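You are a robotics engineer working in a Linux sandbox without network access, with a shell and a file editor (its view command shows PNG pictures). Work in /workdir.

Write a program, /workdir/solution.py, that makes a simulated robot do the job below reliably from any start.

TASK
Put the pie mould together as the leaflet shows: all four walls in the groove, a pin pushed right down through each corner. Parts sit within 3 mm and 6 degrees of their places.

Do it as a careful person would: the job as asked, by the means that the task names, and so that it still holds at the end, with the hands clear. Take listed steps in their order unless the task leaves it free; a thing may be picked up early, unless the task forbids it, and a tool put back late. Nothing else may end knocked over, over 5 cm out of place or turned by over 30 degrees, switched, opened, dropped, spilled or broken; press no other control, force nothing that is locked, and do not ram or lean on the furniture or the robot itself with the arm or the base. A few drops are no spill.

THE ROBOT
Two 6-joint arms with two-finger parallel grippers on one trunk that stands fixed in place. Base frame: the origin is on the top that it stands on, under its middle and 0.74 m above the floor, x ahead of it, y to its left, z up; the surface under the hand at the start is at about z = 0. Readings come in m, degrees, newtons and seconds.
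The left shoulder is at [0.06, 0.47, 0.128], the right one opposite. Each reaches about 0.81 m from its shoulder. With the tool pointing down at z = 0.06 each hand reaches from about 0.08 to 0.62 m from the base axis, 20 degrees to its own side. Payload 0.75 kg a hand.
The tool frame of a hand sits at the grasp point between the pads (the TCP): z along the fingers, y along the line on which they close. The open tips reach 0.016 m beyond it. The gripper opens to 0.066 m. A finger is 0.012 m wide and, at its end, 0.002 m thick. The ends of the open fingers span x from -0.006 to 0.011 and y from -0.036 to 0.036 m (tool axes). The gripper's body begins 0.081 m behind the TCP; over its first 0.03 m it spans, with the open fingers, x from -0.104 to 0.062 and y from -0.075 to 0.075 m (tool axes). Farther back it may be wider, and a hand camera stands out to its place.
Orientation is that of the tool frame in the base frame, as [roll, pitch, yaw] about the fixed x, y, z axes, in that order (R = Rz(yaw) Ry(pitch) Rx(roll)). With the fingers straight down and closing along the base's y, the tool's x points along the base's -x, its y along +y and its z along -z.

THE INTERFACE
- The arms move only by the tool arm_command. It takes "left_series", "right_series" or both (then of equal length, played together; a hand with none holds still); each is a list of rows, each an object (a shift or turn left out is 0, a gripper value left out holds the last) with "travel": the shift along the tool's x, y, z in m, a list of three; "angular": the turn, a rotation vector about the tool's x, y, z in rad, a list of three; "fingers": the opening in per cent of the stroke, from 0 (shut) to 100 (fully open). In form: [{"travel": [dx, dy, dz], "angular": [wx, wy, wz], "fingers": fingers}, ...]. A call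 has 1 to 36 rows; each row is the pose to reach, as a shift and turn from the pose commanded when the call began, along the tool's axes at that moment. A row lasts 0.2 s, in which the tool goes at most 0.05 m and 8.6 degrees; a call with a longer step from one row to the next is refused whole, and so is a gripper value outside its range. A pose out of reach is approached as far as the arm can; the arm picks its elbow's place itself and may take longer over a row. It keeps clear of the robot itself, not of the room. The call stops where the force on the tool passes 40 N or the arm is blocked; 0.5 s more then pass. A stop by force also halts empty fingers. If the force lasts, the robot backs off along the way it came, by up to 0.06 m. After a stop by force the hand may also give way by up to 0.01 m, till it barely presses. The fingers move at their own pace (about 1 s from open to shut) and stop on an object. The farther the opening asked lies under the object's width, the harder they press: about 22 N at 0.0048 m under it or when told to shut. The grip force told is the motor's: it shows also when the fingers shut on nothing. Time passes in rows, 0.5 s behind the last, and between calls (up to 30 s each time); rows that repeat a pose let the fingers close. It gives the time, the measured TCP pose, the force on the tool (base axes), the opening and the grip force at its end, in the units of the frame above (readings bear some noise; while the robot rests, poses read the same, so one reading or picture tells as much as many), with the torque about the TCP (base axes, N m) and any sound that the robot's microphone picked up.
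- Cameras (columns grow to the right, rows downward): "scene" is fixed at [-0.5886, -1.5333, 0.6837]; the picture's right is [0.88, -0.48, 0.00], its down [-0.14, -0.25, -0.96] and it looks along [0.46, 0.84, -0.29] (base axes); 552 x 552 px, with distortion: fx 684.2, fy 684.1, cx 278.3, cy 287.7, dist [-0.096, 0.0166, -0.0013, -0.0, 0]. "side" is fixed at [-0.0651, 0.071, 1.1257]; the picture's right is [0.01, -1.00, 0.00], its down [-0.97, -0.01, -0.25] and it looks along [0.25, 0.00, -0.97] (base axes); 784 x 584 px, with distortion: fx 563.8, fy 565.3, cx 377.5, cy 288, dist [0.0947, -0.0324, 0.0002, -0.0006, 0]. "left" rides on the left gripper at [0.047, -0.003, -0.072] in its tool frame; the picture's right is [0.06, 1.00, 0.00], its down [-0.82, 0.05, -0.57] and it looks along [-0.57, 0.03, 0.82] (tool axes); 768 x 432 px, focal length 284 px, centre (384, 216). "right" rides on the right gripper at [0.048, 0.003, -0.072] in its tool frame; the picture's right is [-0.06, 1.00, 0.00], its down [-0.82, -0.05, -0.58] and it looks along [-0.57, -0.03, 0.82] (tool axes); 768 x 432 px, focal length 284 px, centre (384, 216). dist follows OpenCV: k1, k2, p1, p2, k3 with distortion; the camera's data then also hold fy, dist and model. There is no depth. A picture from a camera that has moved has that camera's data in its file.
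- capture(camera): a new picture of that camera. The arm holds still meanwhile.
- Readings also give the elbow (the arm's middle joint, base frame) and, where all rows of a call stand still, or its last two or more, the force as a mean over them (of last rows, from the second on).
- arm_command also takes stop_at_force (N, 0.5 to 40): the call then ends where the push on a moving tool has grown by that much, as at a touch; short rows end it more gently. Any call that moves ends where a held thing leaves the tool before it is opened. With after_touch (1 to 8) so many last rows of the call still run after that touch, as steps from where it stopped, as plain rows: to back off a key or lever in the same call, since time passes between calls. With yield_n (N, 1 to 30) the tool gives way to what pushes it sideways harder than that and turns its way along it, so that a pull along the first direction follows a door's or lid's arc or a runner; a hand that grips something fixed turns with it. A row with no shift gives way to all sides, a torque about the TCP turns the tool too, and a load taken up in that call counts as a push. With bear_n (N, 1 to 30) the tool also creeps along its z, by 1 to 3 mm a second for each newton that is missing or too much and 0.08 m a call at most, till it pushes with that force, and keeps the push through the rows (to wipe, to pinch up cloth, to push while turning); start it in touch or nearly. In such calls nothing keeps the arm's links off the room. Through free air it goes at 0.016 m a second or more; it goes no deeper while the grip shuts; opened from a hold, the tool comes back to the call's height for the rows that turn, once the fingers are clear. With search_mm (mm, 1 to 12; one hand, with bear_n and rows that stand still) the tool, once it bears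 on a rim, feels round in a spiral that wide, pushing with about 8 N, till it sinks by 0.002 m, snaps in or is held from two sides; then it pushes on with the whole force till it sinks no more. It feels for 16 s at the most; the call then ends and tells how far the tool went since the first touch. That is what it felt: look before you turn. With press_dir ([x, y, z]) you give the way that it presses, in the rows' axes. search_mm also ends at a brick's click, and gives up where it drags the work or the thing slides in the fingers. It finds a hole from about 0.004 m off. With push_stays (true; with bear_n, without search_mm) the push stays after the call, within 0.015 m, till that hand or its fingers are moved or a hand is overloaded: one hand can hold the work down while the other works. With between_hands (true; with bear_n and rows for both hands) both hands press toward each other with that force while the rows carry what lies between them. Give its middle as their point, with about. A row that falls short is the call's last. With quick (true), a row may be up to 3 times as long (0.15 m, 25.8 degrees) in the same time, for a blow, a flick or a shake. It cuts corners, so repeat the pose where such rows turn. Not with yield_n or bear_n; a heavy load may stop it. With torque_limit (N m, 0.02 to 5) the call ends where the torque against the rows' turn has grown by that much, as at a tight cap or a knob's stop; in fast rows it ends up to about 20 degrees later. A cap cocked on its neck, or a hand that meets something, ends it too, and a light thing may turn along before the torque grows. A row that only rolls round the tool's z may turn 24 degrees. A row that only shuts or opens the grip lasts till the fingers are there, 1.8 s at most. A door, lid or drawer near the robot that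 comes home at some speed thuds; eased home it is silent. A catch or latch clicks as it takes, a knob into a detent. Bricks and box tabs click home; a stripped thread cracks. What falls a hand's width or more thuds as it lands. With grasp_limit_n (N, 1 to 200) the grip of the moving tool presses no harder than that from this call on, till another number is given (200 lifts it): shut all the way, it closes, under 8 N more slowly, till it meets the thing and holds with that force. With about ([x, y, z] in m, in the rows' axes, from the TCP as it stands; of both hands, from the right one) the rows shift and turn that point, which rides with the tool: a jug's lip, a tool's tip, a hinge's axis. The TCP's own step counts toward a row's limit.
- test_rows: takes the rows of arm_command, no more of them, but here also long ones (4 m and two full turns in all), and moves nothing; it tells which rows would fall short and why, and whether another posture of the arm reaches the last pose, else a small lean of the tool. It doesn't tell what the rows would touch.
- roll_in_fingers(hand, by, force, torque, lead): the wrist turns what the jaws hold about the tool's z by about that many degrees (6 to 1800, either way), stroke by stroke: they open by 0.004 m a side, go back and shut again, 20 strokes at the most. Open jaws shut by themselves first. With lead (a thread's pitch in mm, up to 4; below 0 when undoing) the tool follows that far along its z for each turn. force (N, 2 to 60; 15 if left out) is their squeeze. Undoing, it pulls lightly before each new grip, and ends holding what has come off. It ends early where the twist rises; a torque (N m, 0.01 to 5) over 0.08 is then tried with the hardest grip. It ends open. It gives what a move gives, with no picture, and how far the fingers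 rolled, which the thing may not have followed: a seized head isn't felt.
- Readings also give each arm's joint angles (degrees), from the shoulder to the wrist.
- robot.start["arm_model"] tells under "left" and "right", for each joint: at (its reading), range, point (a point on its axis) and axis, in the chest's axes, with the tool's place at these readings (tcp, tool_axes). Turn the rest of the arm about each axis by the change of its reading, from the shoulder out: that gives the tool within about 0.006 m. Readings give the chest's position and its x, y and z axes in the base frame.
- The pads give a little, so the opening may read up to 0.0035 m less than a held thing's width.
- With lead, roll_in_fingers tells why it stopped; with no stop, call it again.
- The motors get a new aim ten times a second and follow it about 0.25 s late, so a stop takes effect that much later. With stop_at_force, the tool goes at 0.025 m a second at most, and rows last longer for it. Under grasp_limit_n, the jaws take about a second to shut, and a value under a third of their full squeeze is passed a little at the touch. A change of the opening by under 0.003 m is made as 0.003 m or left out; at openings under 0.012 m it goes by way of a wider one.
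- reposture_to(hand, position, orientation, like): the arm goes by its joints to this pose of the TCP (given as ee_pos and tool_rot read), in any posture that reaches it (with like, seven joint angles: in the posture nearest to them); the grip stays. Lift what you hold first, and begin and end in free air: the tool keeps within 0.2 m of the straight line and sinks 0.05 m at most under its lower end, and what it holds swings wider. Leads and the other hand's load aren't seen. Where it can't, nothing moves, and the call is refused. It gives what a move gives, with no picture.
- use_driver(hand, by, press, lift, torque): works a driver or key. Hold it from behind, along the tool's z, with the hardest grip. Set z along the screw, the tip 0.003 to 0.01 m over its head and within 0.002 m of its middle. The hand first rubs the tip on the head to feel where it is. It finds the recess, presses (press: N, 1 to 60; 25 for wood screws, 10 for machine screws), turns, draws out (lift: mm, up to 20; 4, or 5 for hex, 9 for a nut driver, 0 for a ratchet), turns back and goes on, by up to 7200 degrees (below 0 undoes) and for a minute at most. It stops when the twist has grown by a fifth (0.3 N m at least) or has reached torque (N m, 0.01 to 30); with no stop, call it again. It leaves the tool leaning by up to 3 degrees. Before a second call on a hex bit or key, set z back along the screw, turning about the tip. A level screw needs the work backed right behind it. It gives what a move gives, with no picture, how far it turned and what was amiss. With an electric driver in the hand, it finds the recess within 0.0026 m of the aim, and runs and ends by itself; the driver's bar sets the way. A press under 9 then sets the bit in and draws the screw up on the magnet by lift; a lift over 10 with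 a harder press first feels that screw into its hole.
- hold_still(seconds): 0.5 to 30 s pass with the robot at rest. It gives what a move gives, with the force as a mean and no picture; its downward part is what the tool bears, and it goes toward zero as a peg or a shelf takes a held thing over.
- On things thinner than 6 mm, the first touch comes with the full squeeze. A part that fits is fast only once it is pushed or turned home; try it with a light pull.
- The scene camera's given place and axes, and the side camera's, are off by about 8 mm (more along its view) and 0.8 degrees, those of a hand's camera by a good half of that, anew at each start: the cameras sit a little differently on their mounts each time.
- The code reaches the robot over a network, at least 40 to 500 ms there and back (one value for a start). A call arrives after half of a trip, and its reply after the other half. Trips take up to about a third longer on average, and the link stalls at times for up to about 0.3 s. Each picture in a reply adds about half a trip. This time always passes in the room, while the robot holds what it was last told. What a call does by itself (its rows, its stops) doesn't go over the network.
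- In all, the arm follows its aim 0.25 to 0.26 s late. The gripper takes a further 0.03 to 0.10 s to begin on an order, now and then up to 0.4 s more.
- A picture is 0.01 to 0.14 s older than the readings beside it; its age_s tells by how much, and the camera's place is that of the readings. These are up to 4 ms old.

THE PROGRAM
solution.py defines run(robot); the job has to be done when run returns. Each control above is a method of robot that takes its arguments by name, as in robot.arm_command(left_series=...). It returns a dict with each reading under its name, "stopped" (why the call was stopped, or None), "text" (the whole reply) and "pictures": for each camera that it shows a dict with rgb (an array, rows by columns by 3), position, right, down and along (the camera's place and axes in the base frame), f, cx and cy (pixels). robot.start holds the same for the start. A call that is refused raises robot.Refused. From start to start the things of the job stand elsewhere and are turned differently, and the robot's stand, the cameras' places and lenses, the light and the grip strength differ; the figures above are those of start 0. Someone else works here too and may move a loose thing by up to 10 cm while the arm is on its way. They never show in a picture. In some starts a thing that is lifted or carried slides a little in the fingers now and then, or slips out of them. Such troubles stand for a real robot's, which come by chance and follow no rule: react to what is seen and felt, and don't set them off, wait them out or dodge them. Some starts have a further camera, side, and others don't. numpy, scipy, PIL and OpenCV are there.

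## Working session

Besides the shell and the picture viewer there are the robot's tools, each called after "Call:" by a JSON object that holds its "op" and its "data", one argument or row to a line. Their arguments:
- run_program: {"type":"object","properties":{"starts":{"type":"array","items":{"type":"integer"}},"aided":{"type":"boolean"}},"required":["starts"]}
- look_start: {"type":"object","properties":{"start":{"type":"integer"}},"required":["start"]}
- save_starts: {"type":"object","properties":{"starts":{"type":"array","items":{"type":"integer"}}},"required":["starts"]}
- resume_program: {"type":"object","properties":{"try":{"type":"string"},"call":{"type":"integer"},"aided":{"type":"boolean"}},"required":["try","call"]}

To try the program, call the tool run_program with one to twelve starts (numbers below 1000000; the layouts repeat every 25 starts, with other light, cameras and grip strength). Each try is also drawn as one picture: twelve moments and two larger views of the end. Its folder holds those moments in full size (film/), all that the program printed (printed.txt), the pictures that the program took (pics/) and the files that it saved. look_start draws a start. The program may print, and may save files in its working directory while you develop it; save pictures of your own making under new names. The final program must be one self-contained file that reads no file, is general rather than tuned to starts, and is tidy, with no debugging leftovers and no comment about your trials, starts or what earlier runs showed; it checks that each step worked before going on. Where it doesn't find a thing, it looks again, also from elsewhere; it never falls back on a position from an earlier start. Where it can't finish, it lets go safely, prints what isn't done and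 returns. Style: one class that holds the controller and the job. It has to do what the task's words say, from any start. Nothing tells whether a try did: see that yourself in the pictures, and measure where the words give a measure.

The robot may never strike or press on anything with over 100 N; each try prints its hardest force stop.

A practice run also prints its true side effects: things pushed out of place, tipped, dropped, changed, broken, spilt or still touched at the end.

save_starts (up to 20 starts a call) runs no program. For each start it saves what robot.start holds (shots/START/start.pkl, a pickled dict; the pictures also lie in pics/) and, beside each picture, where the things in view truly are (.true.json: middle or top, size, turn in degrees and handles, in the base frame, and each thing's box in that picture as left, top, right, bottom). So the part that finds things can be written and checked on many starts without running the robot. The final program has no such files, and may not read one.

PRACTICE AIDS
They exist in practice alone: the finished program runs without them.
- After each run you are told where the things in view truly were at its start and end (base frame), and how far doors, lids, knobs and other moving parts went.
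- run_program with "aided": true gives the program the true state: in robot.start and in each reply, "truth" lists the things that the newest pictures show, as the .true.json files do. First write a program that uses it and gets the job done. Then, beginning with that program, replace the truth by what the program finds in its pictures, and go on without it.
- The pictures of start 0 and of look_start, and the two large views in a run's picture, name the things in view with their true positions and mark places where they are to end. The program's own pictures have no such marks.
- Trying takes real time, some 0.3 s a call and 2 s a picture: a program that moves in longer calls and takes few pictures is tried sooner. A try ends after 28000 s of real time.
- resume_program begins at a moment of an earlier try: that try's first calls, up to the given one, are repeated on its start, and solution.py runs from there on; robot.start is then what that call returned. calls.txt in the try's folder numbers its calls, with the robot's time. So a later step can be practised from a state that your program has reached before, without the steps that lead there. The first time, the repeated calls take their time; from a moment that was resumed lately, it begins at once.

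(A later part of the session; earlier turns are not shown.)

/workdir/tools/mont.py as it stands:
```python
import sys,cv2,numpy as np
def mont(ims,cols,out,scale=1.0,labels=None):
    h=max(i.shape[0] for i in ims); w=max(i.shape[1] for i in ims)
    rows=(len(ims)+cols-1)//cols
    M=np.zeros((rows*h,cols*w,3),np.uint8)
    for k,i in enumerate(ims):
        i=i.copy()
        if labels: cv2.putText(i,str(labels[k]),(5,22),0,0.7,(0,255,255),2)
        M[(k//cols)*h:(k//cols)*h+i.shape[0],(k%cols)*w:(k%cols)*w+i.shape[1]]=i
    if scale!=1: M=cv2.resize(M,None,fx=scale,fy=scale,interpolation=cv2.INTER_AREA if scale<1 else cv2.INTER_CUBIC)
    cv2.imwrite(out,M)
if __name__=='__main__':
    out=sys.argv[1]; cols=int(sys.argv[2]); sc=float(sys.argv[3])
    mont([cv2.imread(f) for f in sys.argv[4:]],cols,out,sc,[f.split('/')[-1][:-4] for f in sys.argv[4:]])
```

View /workdir/view/side0.png

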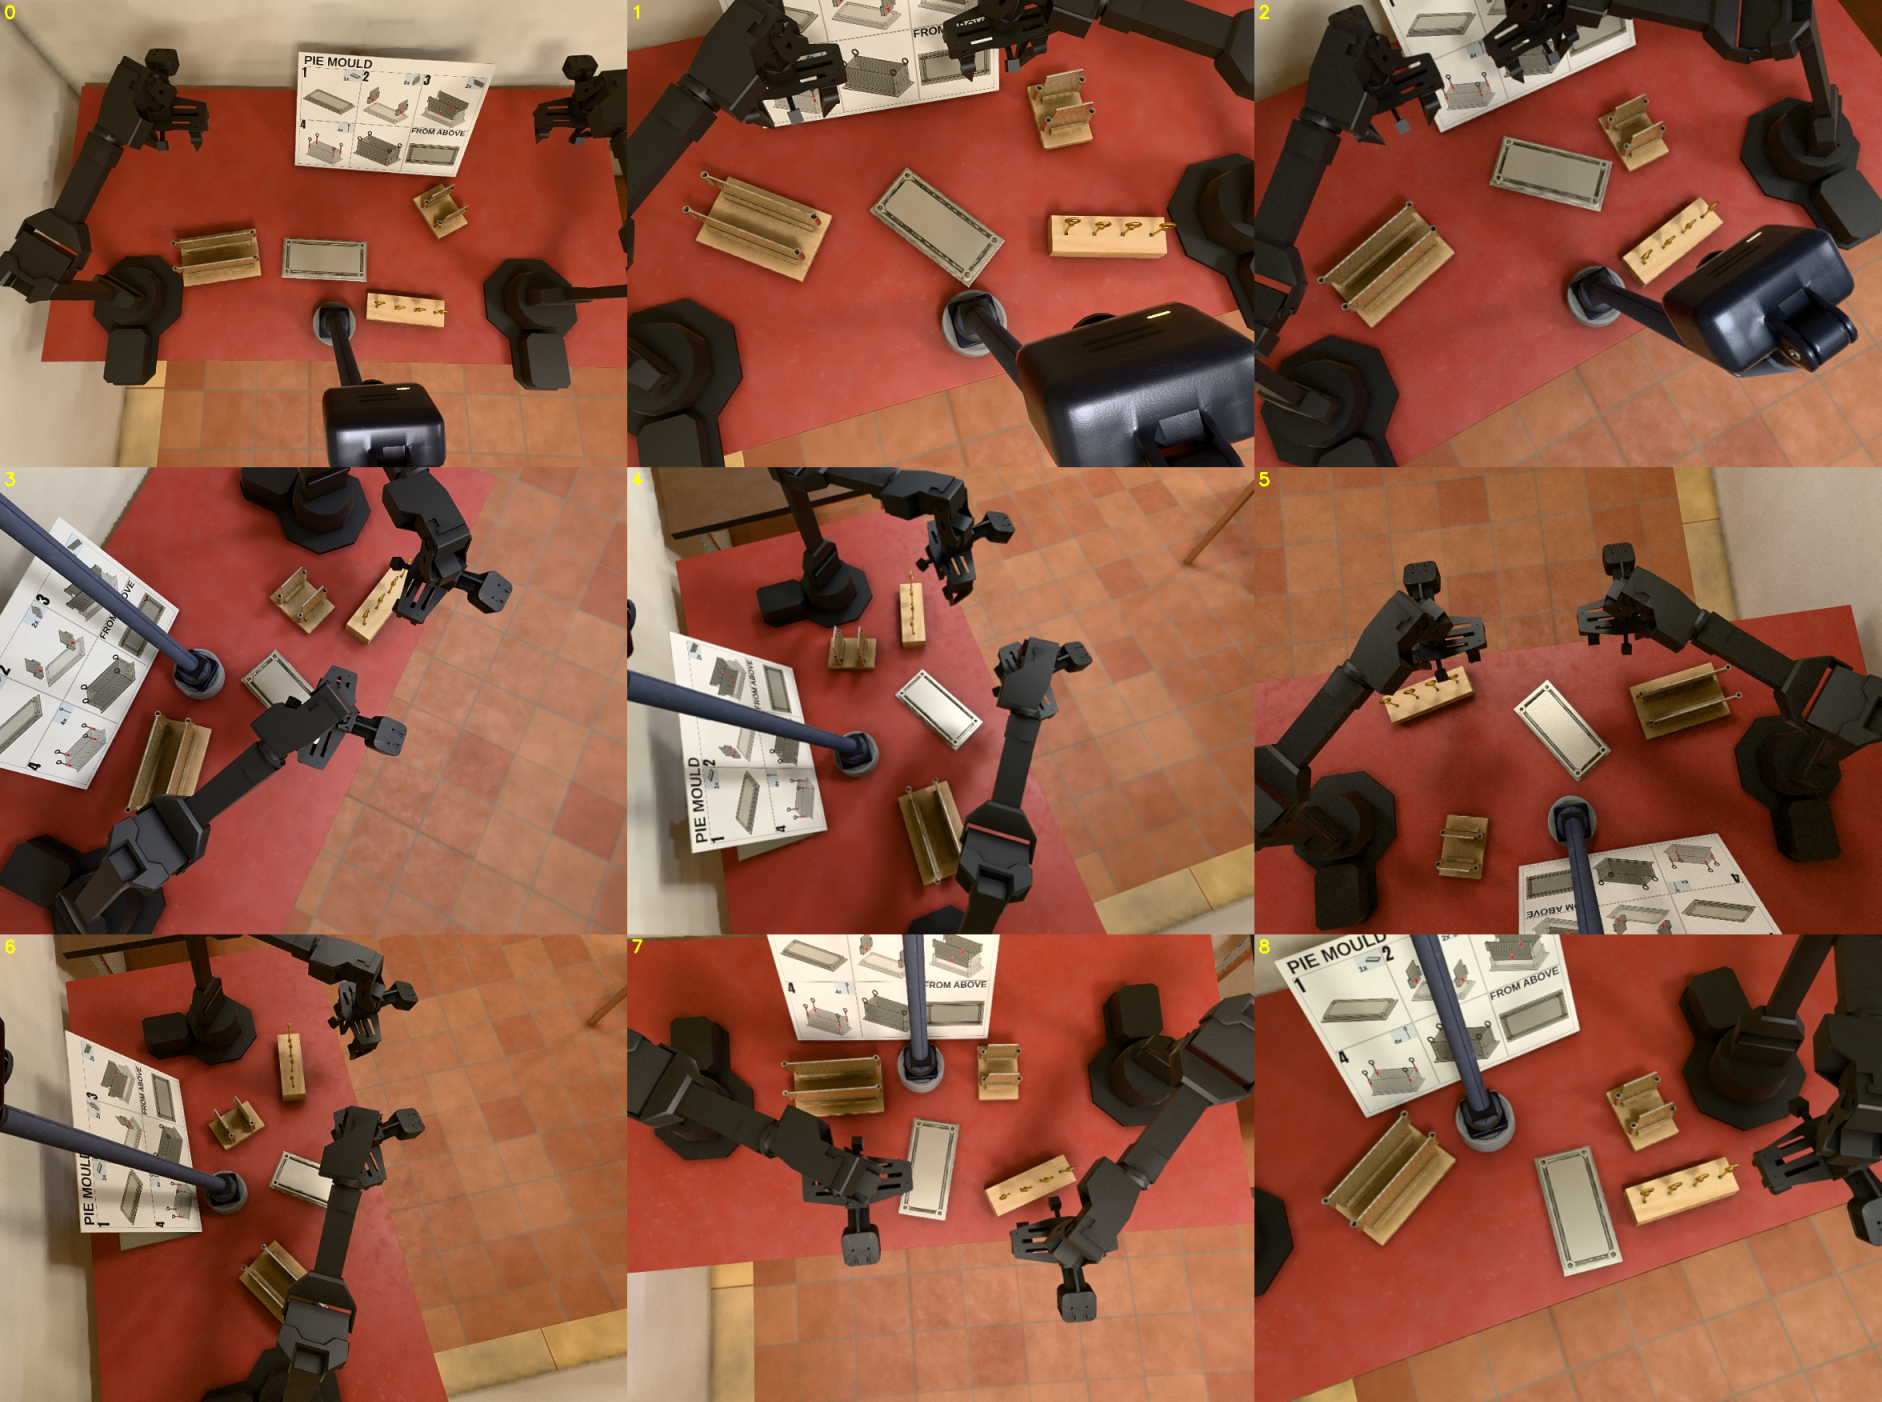

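View /workdir/view/leaf.png

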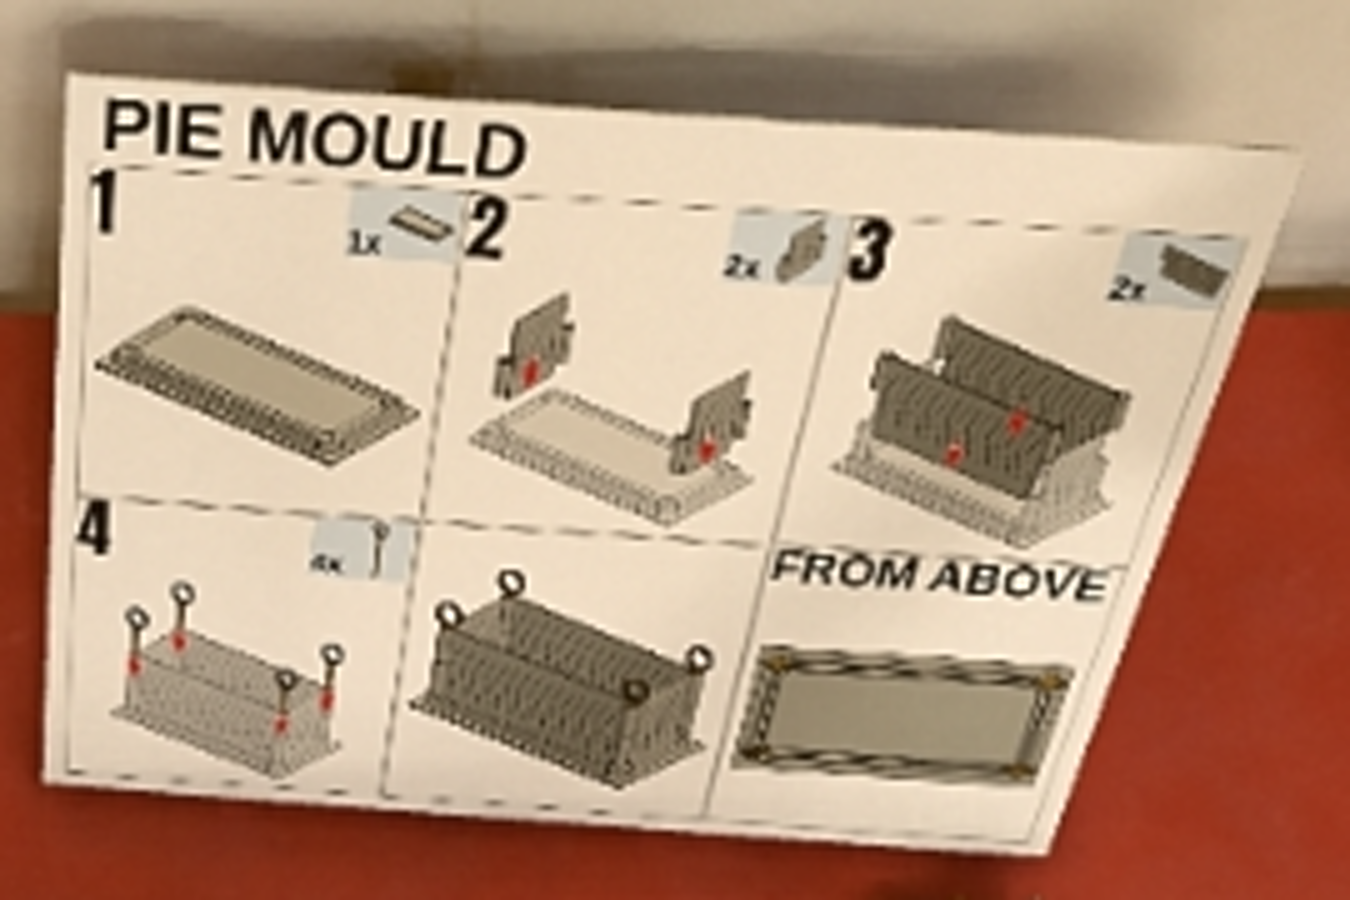

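View /workdir/view/parts.png

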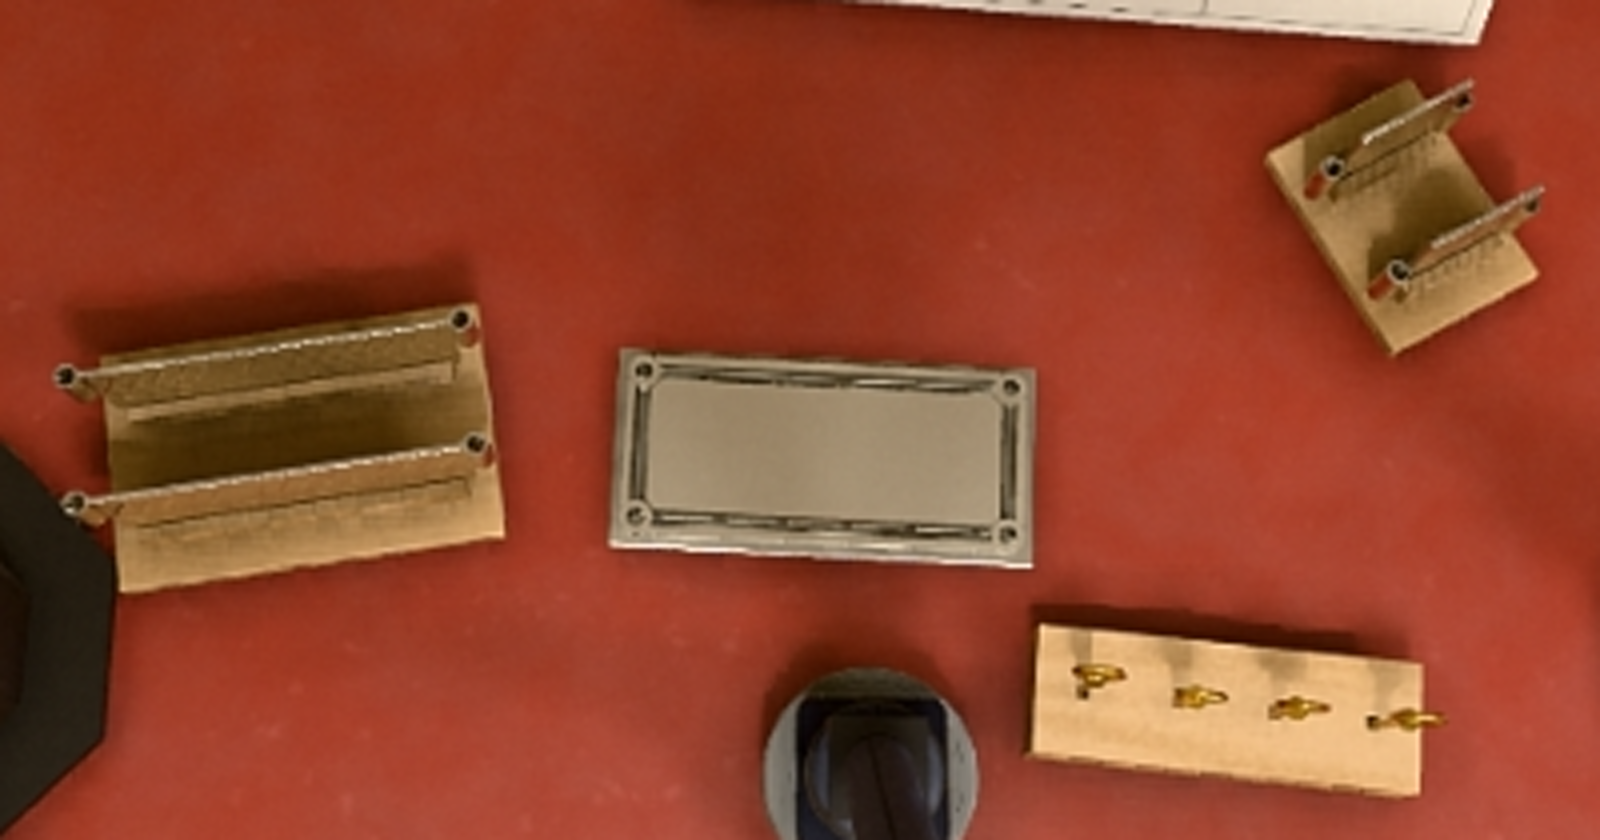

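View /workdir/view/side1.png

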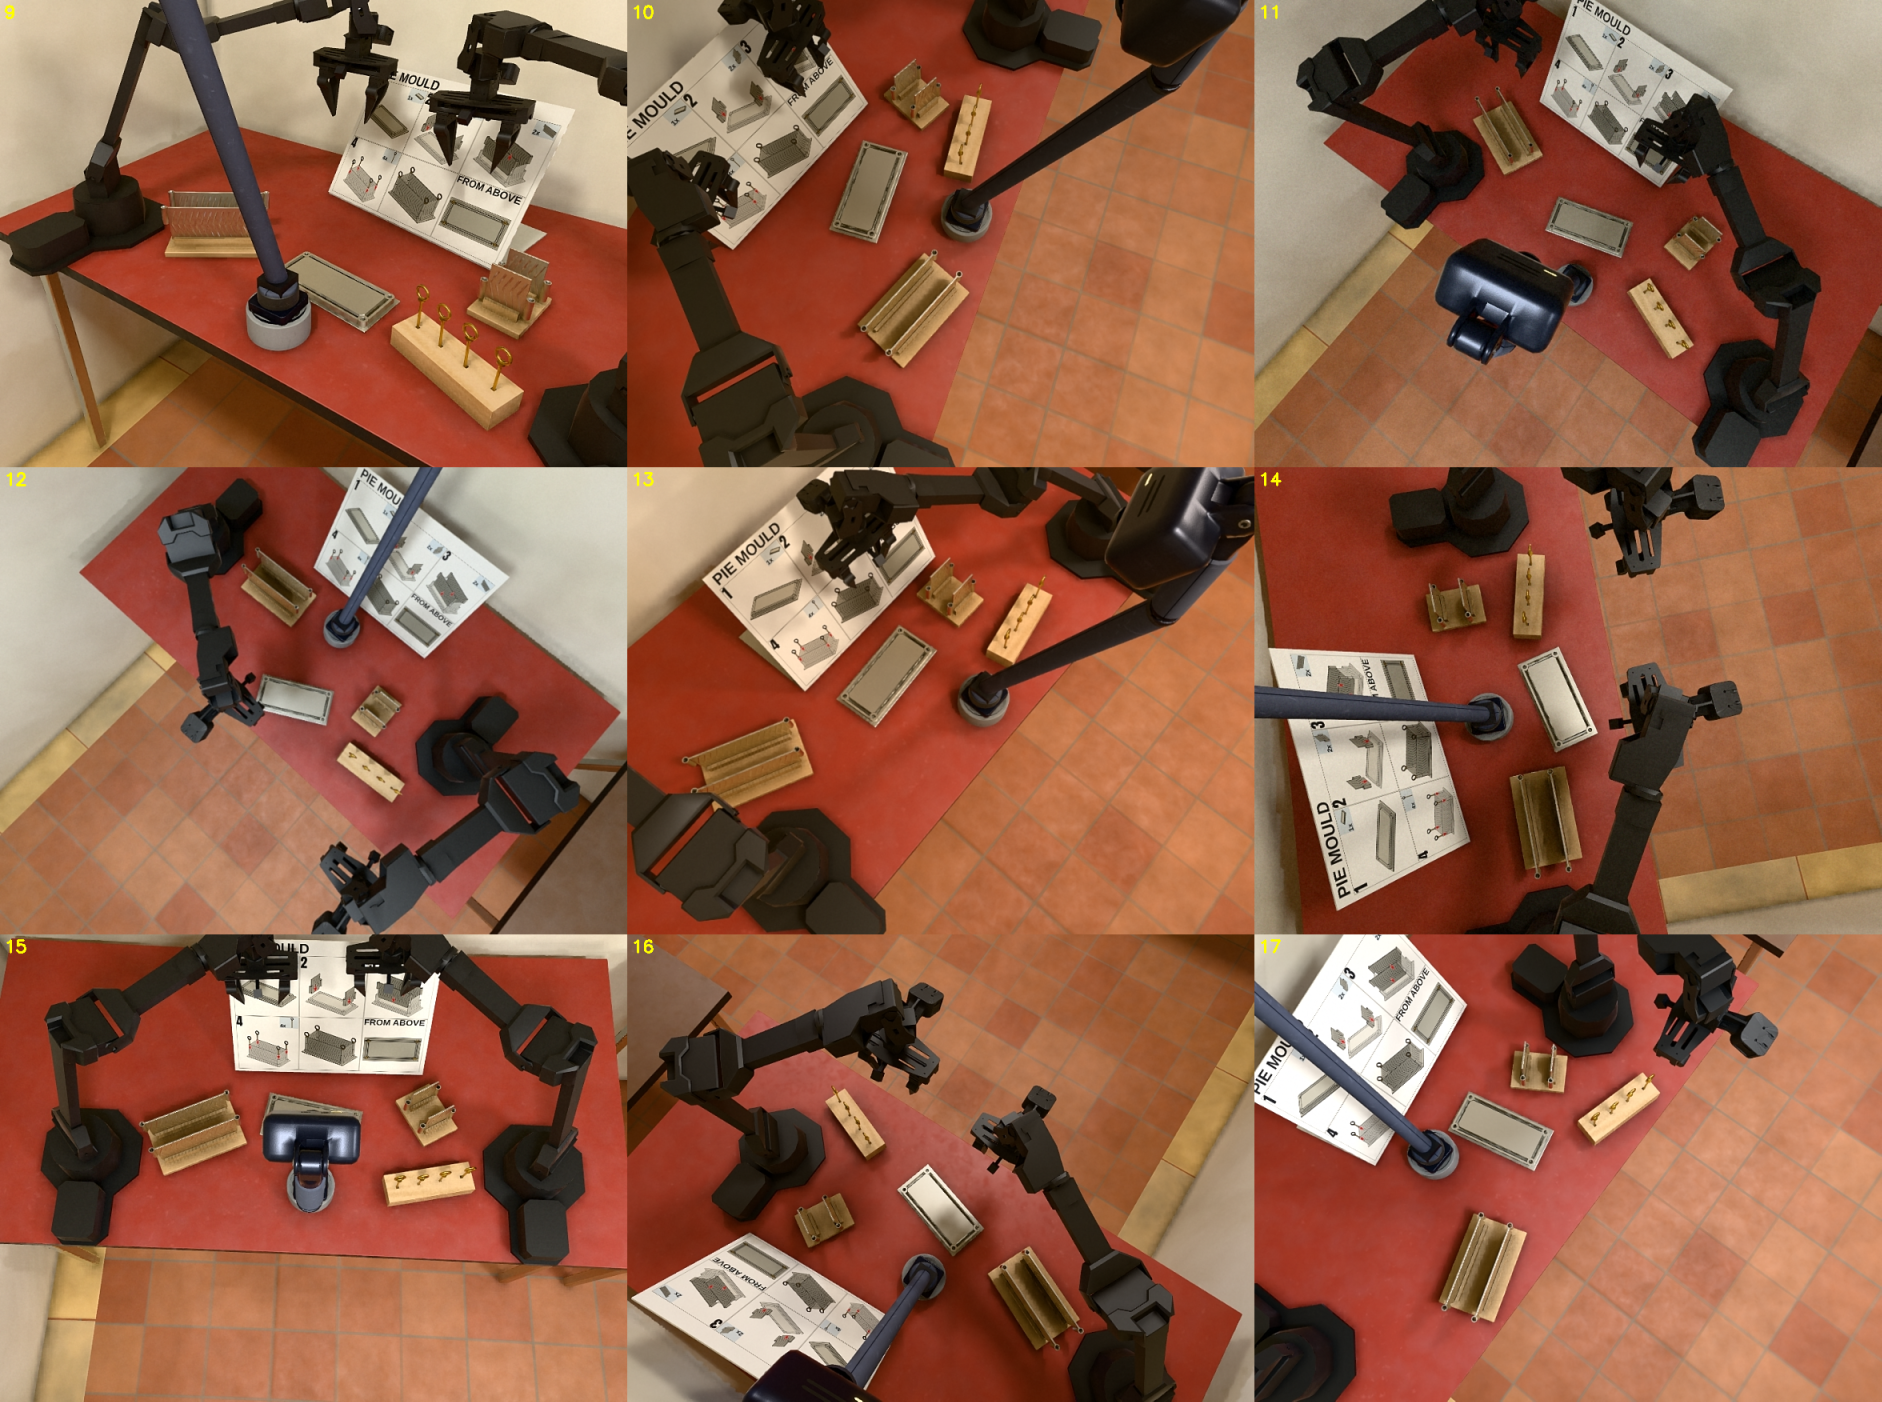

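View /workdir/view/side2.png

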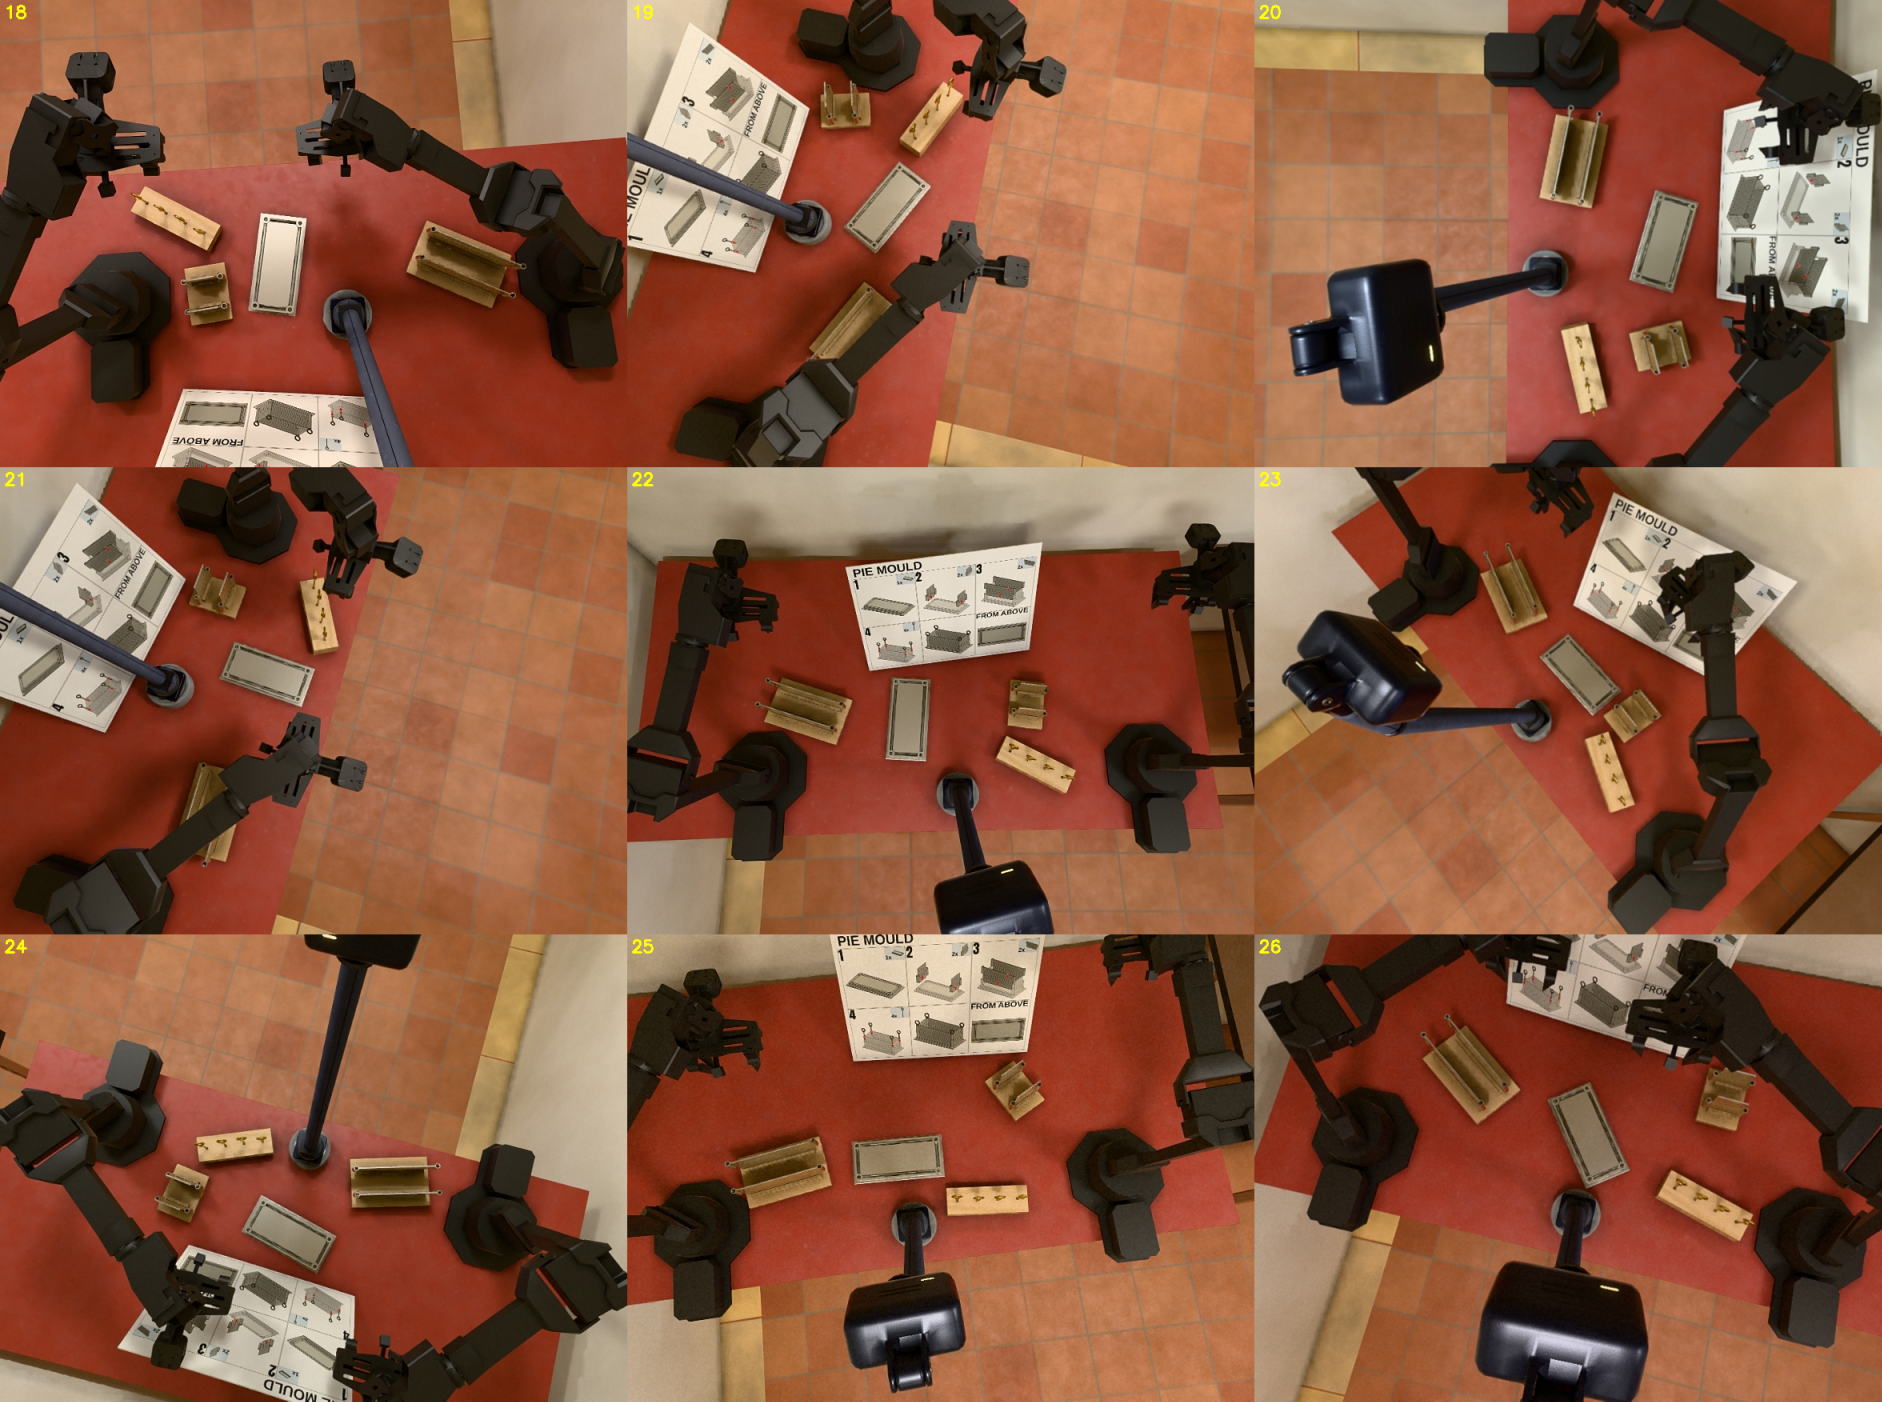

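Call:
{"op": "look_start", "data": {
  "start": 1
}}

```text
clock: 0.0
left_ee_pos: [0.3094, 0.1718, 0.2412]
left_tool_rot: [179.1, -0.8, 179.8]
left_force: [0.5, 1.0, -0.2]
left_torque: [0.0, 0.0, 0.0]
left_width: 0.0661
left_grip_force: 0.1
left_joint angles: [50.1, 6.7, 0.0, 79.2, 0.1, 95.4, 49.8]
left_elbow: [0.1199, 0.3979, 0.4191]
right_ee_pos: [0.3304, -0.1208, 0.2118]
right_tool_rot: [-179.0, -0.8, -179.5]
right_force: [0.1, 0.2, -0.4]
right_torque: [0.01, -0.02, 0.01]
right_width: 0.0661
right_grip_force: 0.0
right_joint angles: [52.2, 17.5, 0.0, 69.6, 0.1, 94.3, 51.7]
right_elbow: [0.1503, -0.3539, 0.3961]
chest position: [0.0001, -0.0, 0.128]
chest axes: [[1.0, 0.0, 0.0], [0.0, 1.0, 0.0], [0.0, 0.0, 1.0]]
pictures: runs/003_start1/pics/000_scene.png, runs/003_start1/pics/000_right.png, runs/003_start1/pics/000_left.png, runs/003_start1/pics/000_side.png
```

```bash
cd /workdir; python3 tools/mont.py view/m.png 2 1 runs/003_start1/pics/000_*.png; python3 -c "
import cv2
im=cv2.imread('shots/9/pics/000_side.png')
cv2.imwrite('view/parts.png',cv2.resize(im[220:550,190:720],None,fx=3.4,fy=3.4,interpolation=cv2.INTER_CUBIC))
"; python3 -c "
import pickle,json,glob,os,numpy as np
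for i in range(40):
    s=pickle.load(open(f'shots/{i}/start.pkl','rb'))
    p=s['pictures']['side']; q=s['pictures']['scene']
    print(i,p['position'],p['along'],p['f'],p['dist'][:2],'|',q['position'],q['f'], s['pictures']['left']['f'],s['pictures']['right']['f'])
"
```

```text
0 [-0.0651  0.071   1.1257] [ 0.2522  0.0022 -0.9677] 563.8 [ 0.0947 -0.0324] | [-0.5886 -1.5333  0.6837] 684.2 283.9 283.9
1 [-0.1046  0.0982  0.9912] [ 0.2681 -0.0716 -0.9607] 768.0 [ 0.0947 -0.0324] | [-1.0994 -0.9325  0.5149] 684.2 283.9 283.9
2 [-0.1199  0.149   1.0663] [ 0.2387 -0.1323 -0.962 ] 758.9 [ 0.0947 -0.0324] | [-0.5758 -0.9301  0.5768] 684.2 283.9 283.9
3 [ 0.3097 -0.135   1.0415] [-0.0942  0.1897 -0.9773] 618.0 [ 0.0947 -0.0324] | [0.4744 1.1762 0.61  ] 684.2 283.9 283.9
4 [ 0.0898 -0.2722  0.965 ] [ 0.1198  0.3418 -0.9321] 505.5 [ 0.0947 -0.0324] | [0.7362 0.6543 0.4113] 539.5 283.9 283.9
5 [0.1052 0.0127 1.0431] [ 0.1465 -0.0202 -0.989 ] 592.2 [ 0.0947 -0.0324] | [0.8437 1.0374 0.3757] 664.5 283.9 283.9
6 [ 0.1326 -0.2576  1.0028] [ 0.0644  0.2806 -0.9577] 507.2 [ 0.0947 -0.0324] | [0.4533 1.1867 0.4094] 684.2 283.9 283.9
7 [ 0.3382 -0.0135  1.0133] [-0.1261  0.0105 -0.992 ] 581.5 [ 0.0947 -0.0324] | [ 0.7624 -0.607   0.3854] 461.5 283.9 283.9
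8 [ 0.4094 -0.0084  1.0582] [-0.2747  0.0972 -0.9566] 776.7 [ 0.0947 -0.0324] | [0.6736 0.6779 0.3837] 513.4 283.9 283.9
9 [-0.4963 -0.3839  0.571 ] [ 0.6976  0.479  -0.5328] 651.2 [ 0.0947 -0.0324] | [-0.193  -1.0415  0.6092] 684.2 283.9 283.9
10 [-0.0574  0.3363  0.9786] [ 0.1108 -0.2907 -0.9504] 634.0 [ 0.0947 -0.0324] | [-0.586  -0.5138  0.3453] 465.1 283.9 283.9
11 [-0.1244 -0.0499  1.0132] [ 0.206   0.1504 -0.9669] 498.6 [ 0.0947 -0.0324] | [-0.8045 -1.1351  0.7287] 684.2 283.9 283.9
12 [0.326  0.1422 1.0363] [-0.1018 -0.0917 -0.9906] 455.1 [ 0.0947 -0.0324] | [1.4993 1.4989 1.0163] 684.2 283.9 283.9
13 [-0.1576  0.3433  1.0449] [ 0.226  -0.2591 -0.939 ] 672.5 [ 0.0947 -0.0324] | [-0.296  -0.7009  0.4071] 640.9 283.9 283.9
14 [ 0.1406 -0.1084  0.9907] [ 0.0246  0.1305 -0.9911] 564.8 [ 0.0947 -0.0324] | [0.5434 0.6532 0.4536] 511.3 283.9 283.9
15 [-0.3339 -0.0086  1.304 ] [ 0.2948  0.0086 -0.9555] 789.2 [ 0.0947 -0.0324] | [-0.6753 -0.872   0.4915] 684.2 283.9 283.9
16 [ 0.0171 -0.0196  1.0497] [ 0.2066  0.1366 -0.9688] 533.4 [ 0.0947 -0.0324] | [0.905  1.3598 0.8007] 684.2 283.9 283.9
17 [ 0.3621 -0.0438  1.1183] [-0.1287  0.1689 -0.9772] 648.6 [ 0.0947 -0.0324] | [ 0.8987 -0.5466  0.5308] 435.0 283.9 283.9
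18 [0.0629 0.0877 1.0421] [ 0.1186 -0.0084 -0.9929] 601.9 [ 0.0947 -0.0324] | [0.4404 0.8136 0.4124] 466.8 283.9 283.9
19 [ 0.3124 -0.122   0.9918] [-0.0356  0.1674 -0.9852] 517.9 [ 0.0947 -0.0324] | [0.5659 0.7392 0.4174] 501.8 283.9 283.9
20 [-3.0000e-04  7.3400e-02  1.0471e+00] [ 0.0258  0.0111 -0.9996] 579.7 [ 0.0947 -0.0324] | [-0.485  -0.6046  0.3205] 514.9 283.9 283.9
21 [ 0.3504 -0.142   1.0107] [-0.0558  0.1918 -0.9799] 527.9 [ 0.0947 -0.0324] | [0.9045 1.4106 0.5251] 684.2 283.9 283.9
22 [-0.0269  0.0702  1.1595] [ 0.2176 -0.0062 -0.976 ] 576.8 [ 0.0947 -0.0324] | [-0.3629 -0.7868  0.5428] 454.3 283.9 283.9
23 [-0.0719 -0.1841  1.0242] [ 0.1573  0.1868 -0.9697] 502.3 [ 0.0947 -0.0324] | [-0.5431  0.6011  0.4358] 504.0 283.9 283.9
24 [0.1265 0.0133 1.0055] [-0.0807 -0.0233 -0.9965] 502.6 [ 0.0947 -0.0324] | [-0.3869 -0.6584  0.4143] 488.3 283.9 283.9
25 [-0.0748 -0.0282  1.138 ] [ 0.1817 -0.0234 -0.9831] 617.0 [ 0.0947 -0.0324] | [-0.8717 -1.9848  0.6605] 684.2 283.9 283.9
26 [-0.0723  0.013   1.0024] [ 0.1665  0.0387 -0.9853] 595.0 [ 0.0947 -0.0324] | [-0.3874 -0.6097  0.3773] 508.4 283.9 283.9
27 [-0.1751 -0.3216  1.3536] [ 0.2493  0.2472 -0.9363] 789.2 [ 0.0947 -0.0324] | [-0.5475 -0.5409  0.421 ] 538.3 283.9 283.9
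28 [ 0.3305 -0.1851  1.0264] [-0.1367  0.2711 -0.9528] 617.3 [ 0.0947 -0.0324] | [0.6069 1.1973 0.3977] 684.2 283.9 283.9
29 [ 0.3112 -0.2278  0.9798] [-0.0959  0.3059 -0.9472] 586.3 [ 0.0947 -0.0324] | [0.7727 0.9729 0.6694] 684.2 283.9 283.9
30 [ 0.4378 -0.2774  0.9897] [-0.1638  0.2789 -0.9463] 615.4 [ 0.0947 -0.0324] | [1.3128 1.1845 0.4335] 684.2 283.9 283.9
31 [ 0.3539 -0.229   1.0017] [-0.1343  0.2944 -0.9462] 611.0 [ 0.0947 -0.0324] | [0.4934 0.7962 0.4319] 500.4 283.9 283.9
32 [ 0.3643 -0.1275  0.999 ] [-0.1677  0.1854 -0.9683] 658.1 [ 0.0947 -0.0324] | [0.5926 0.7111 0.4374] 548.0 283.9 283.9
33 [0.4915 0.0863 1.0416] [-0.3045 -0.0256 -0.9522] 695.6 [ 0.0947 -0.0324] | [0.8006 1.0335 0.4694] 684.2 283.9 283.9
34 [-0.0779  0.2064  0.96  ] [ 0.1822 -0.2014 -0.9624] 520.6 [ 0.0947 -0.0324] | [-0.3875 -0.5574  0.5081] 457.5 283.9 283.9
35 [-0.0833  0.2787  0.9944] [ 0.1192 -0.2124 -0.9699] 598.4 [ 0.0947 -0.0324] | [-0.5124 -0.5199  0.5178] 473.9 283.9 283.9
36 [-0.0777  0.0743  1.0368] [ 0.2575  0.0529 -0.9648] 728.7 [ 0.0947 -0.0324] | [-0.5237 -0.4407  0.477 ] 513.0 283.9 283.9
37 [ 0.0788 -0.0782  1.0321] [ 0.1287  0.1617 -0.9784] 460.4 [ 0.0947 -0.0324] | [0.335  0.842  0.5005] 481.0 283.9 283.9
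38 [-0.2326 -0.0375  1.0353] [ 0.3369  0.1633 -0.9273] 500.3 [ 0.0947 -0.0324] | [-0.337  -0.6342  0.5256] 679.6 283.9 283.9
39 [ 0.3496 -0.0347  0.9684] [-0.2287  0.0893 -0.9694] 645.5 [ 0.0947 -0.0324] | [0.3666 0.7413 0.4365] 543.9 283.9 283.9
```

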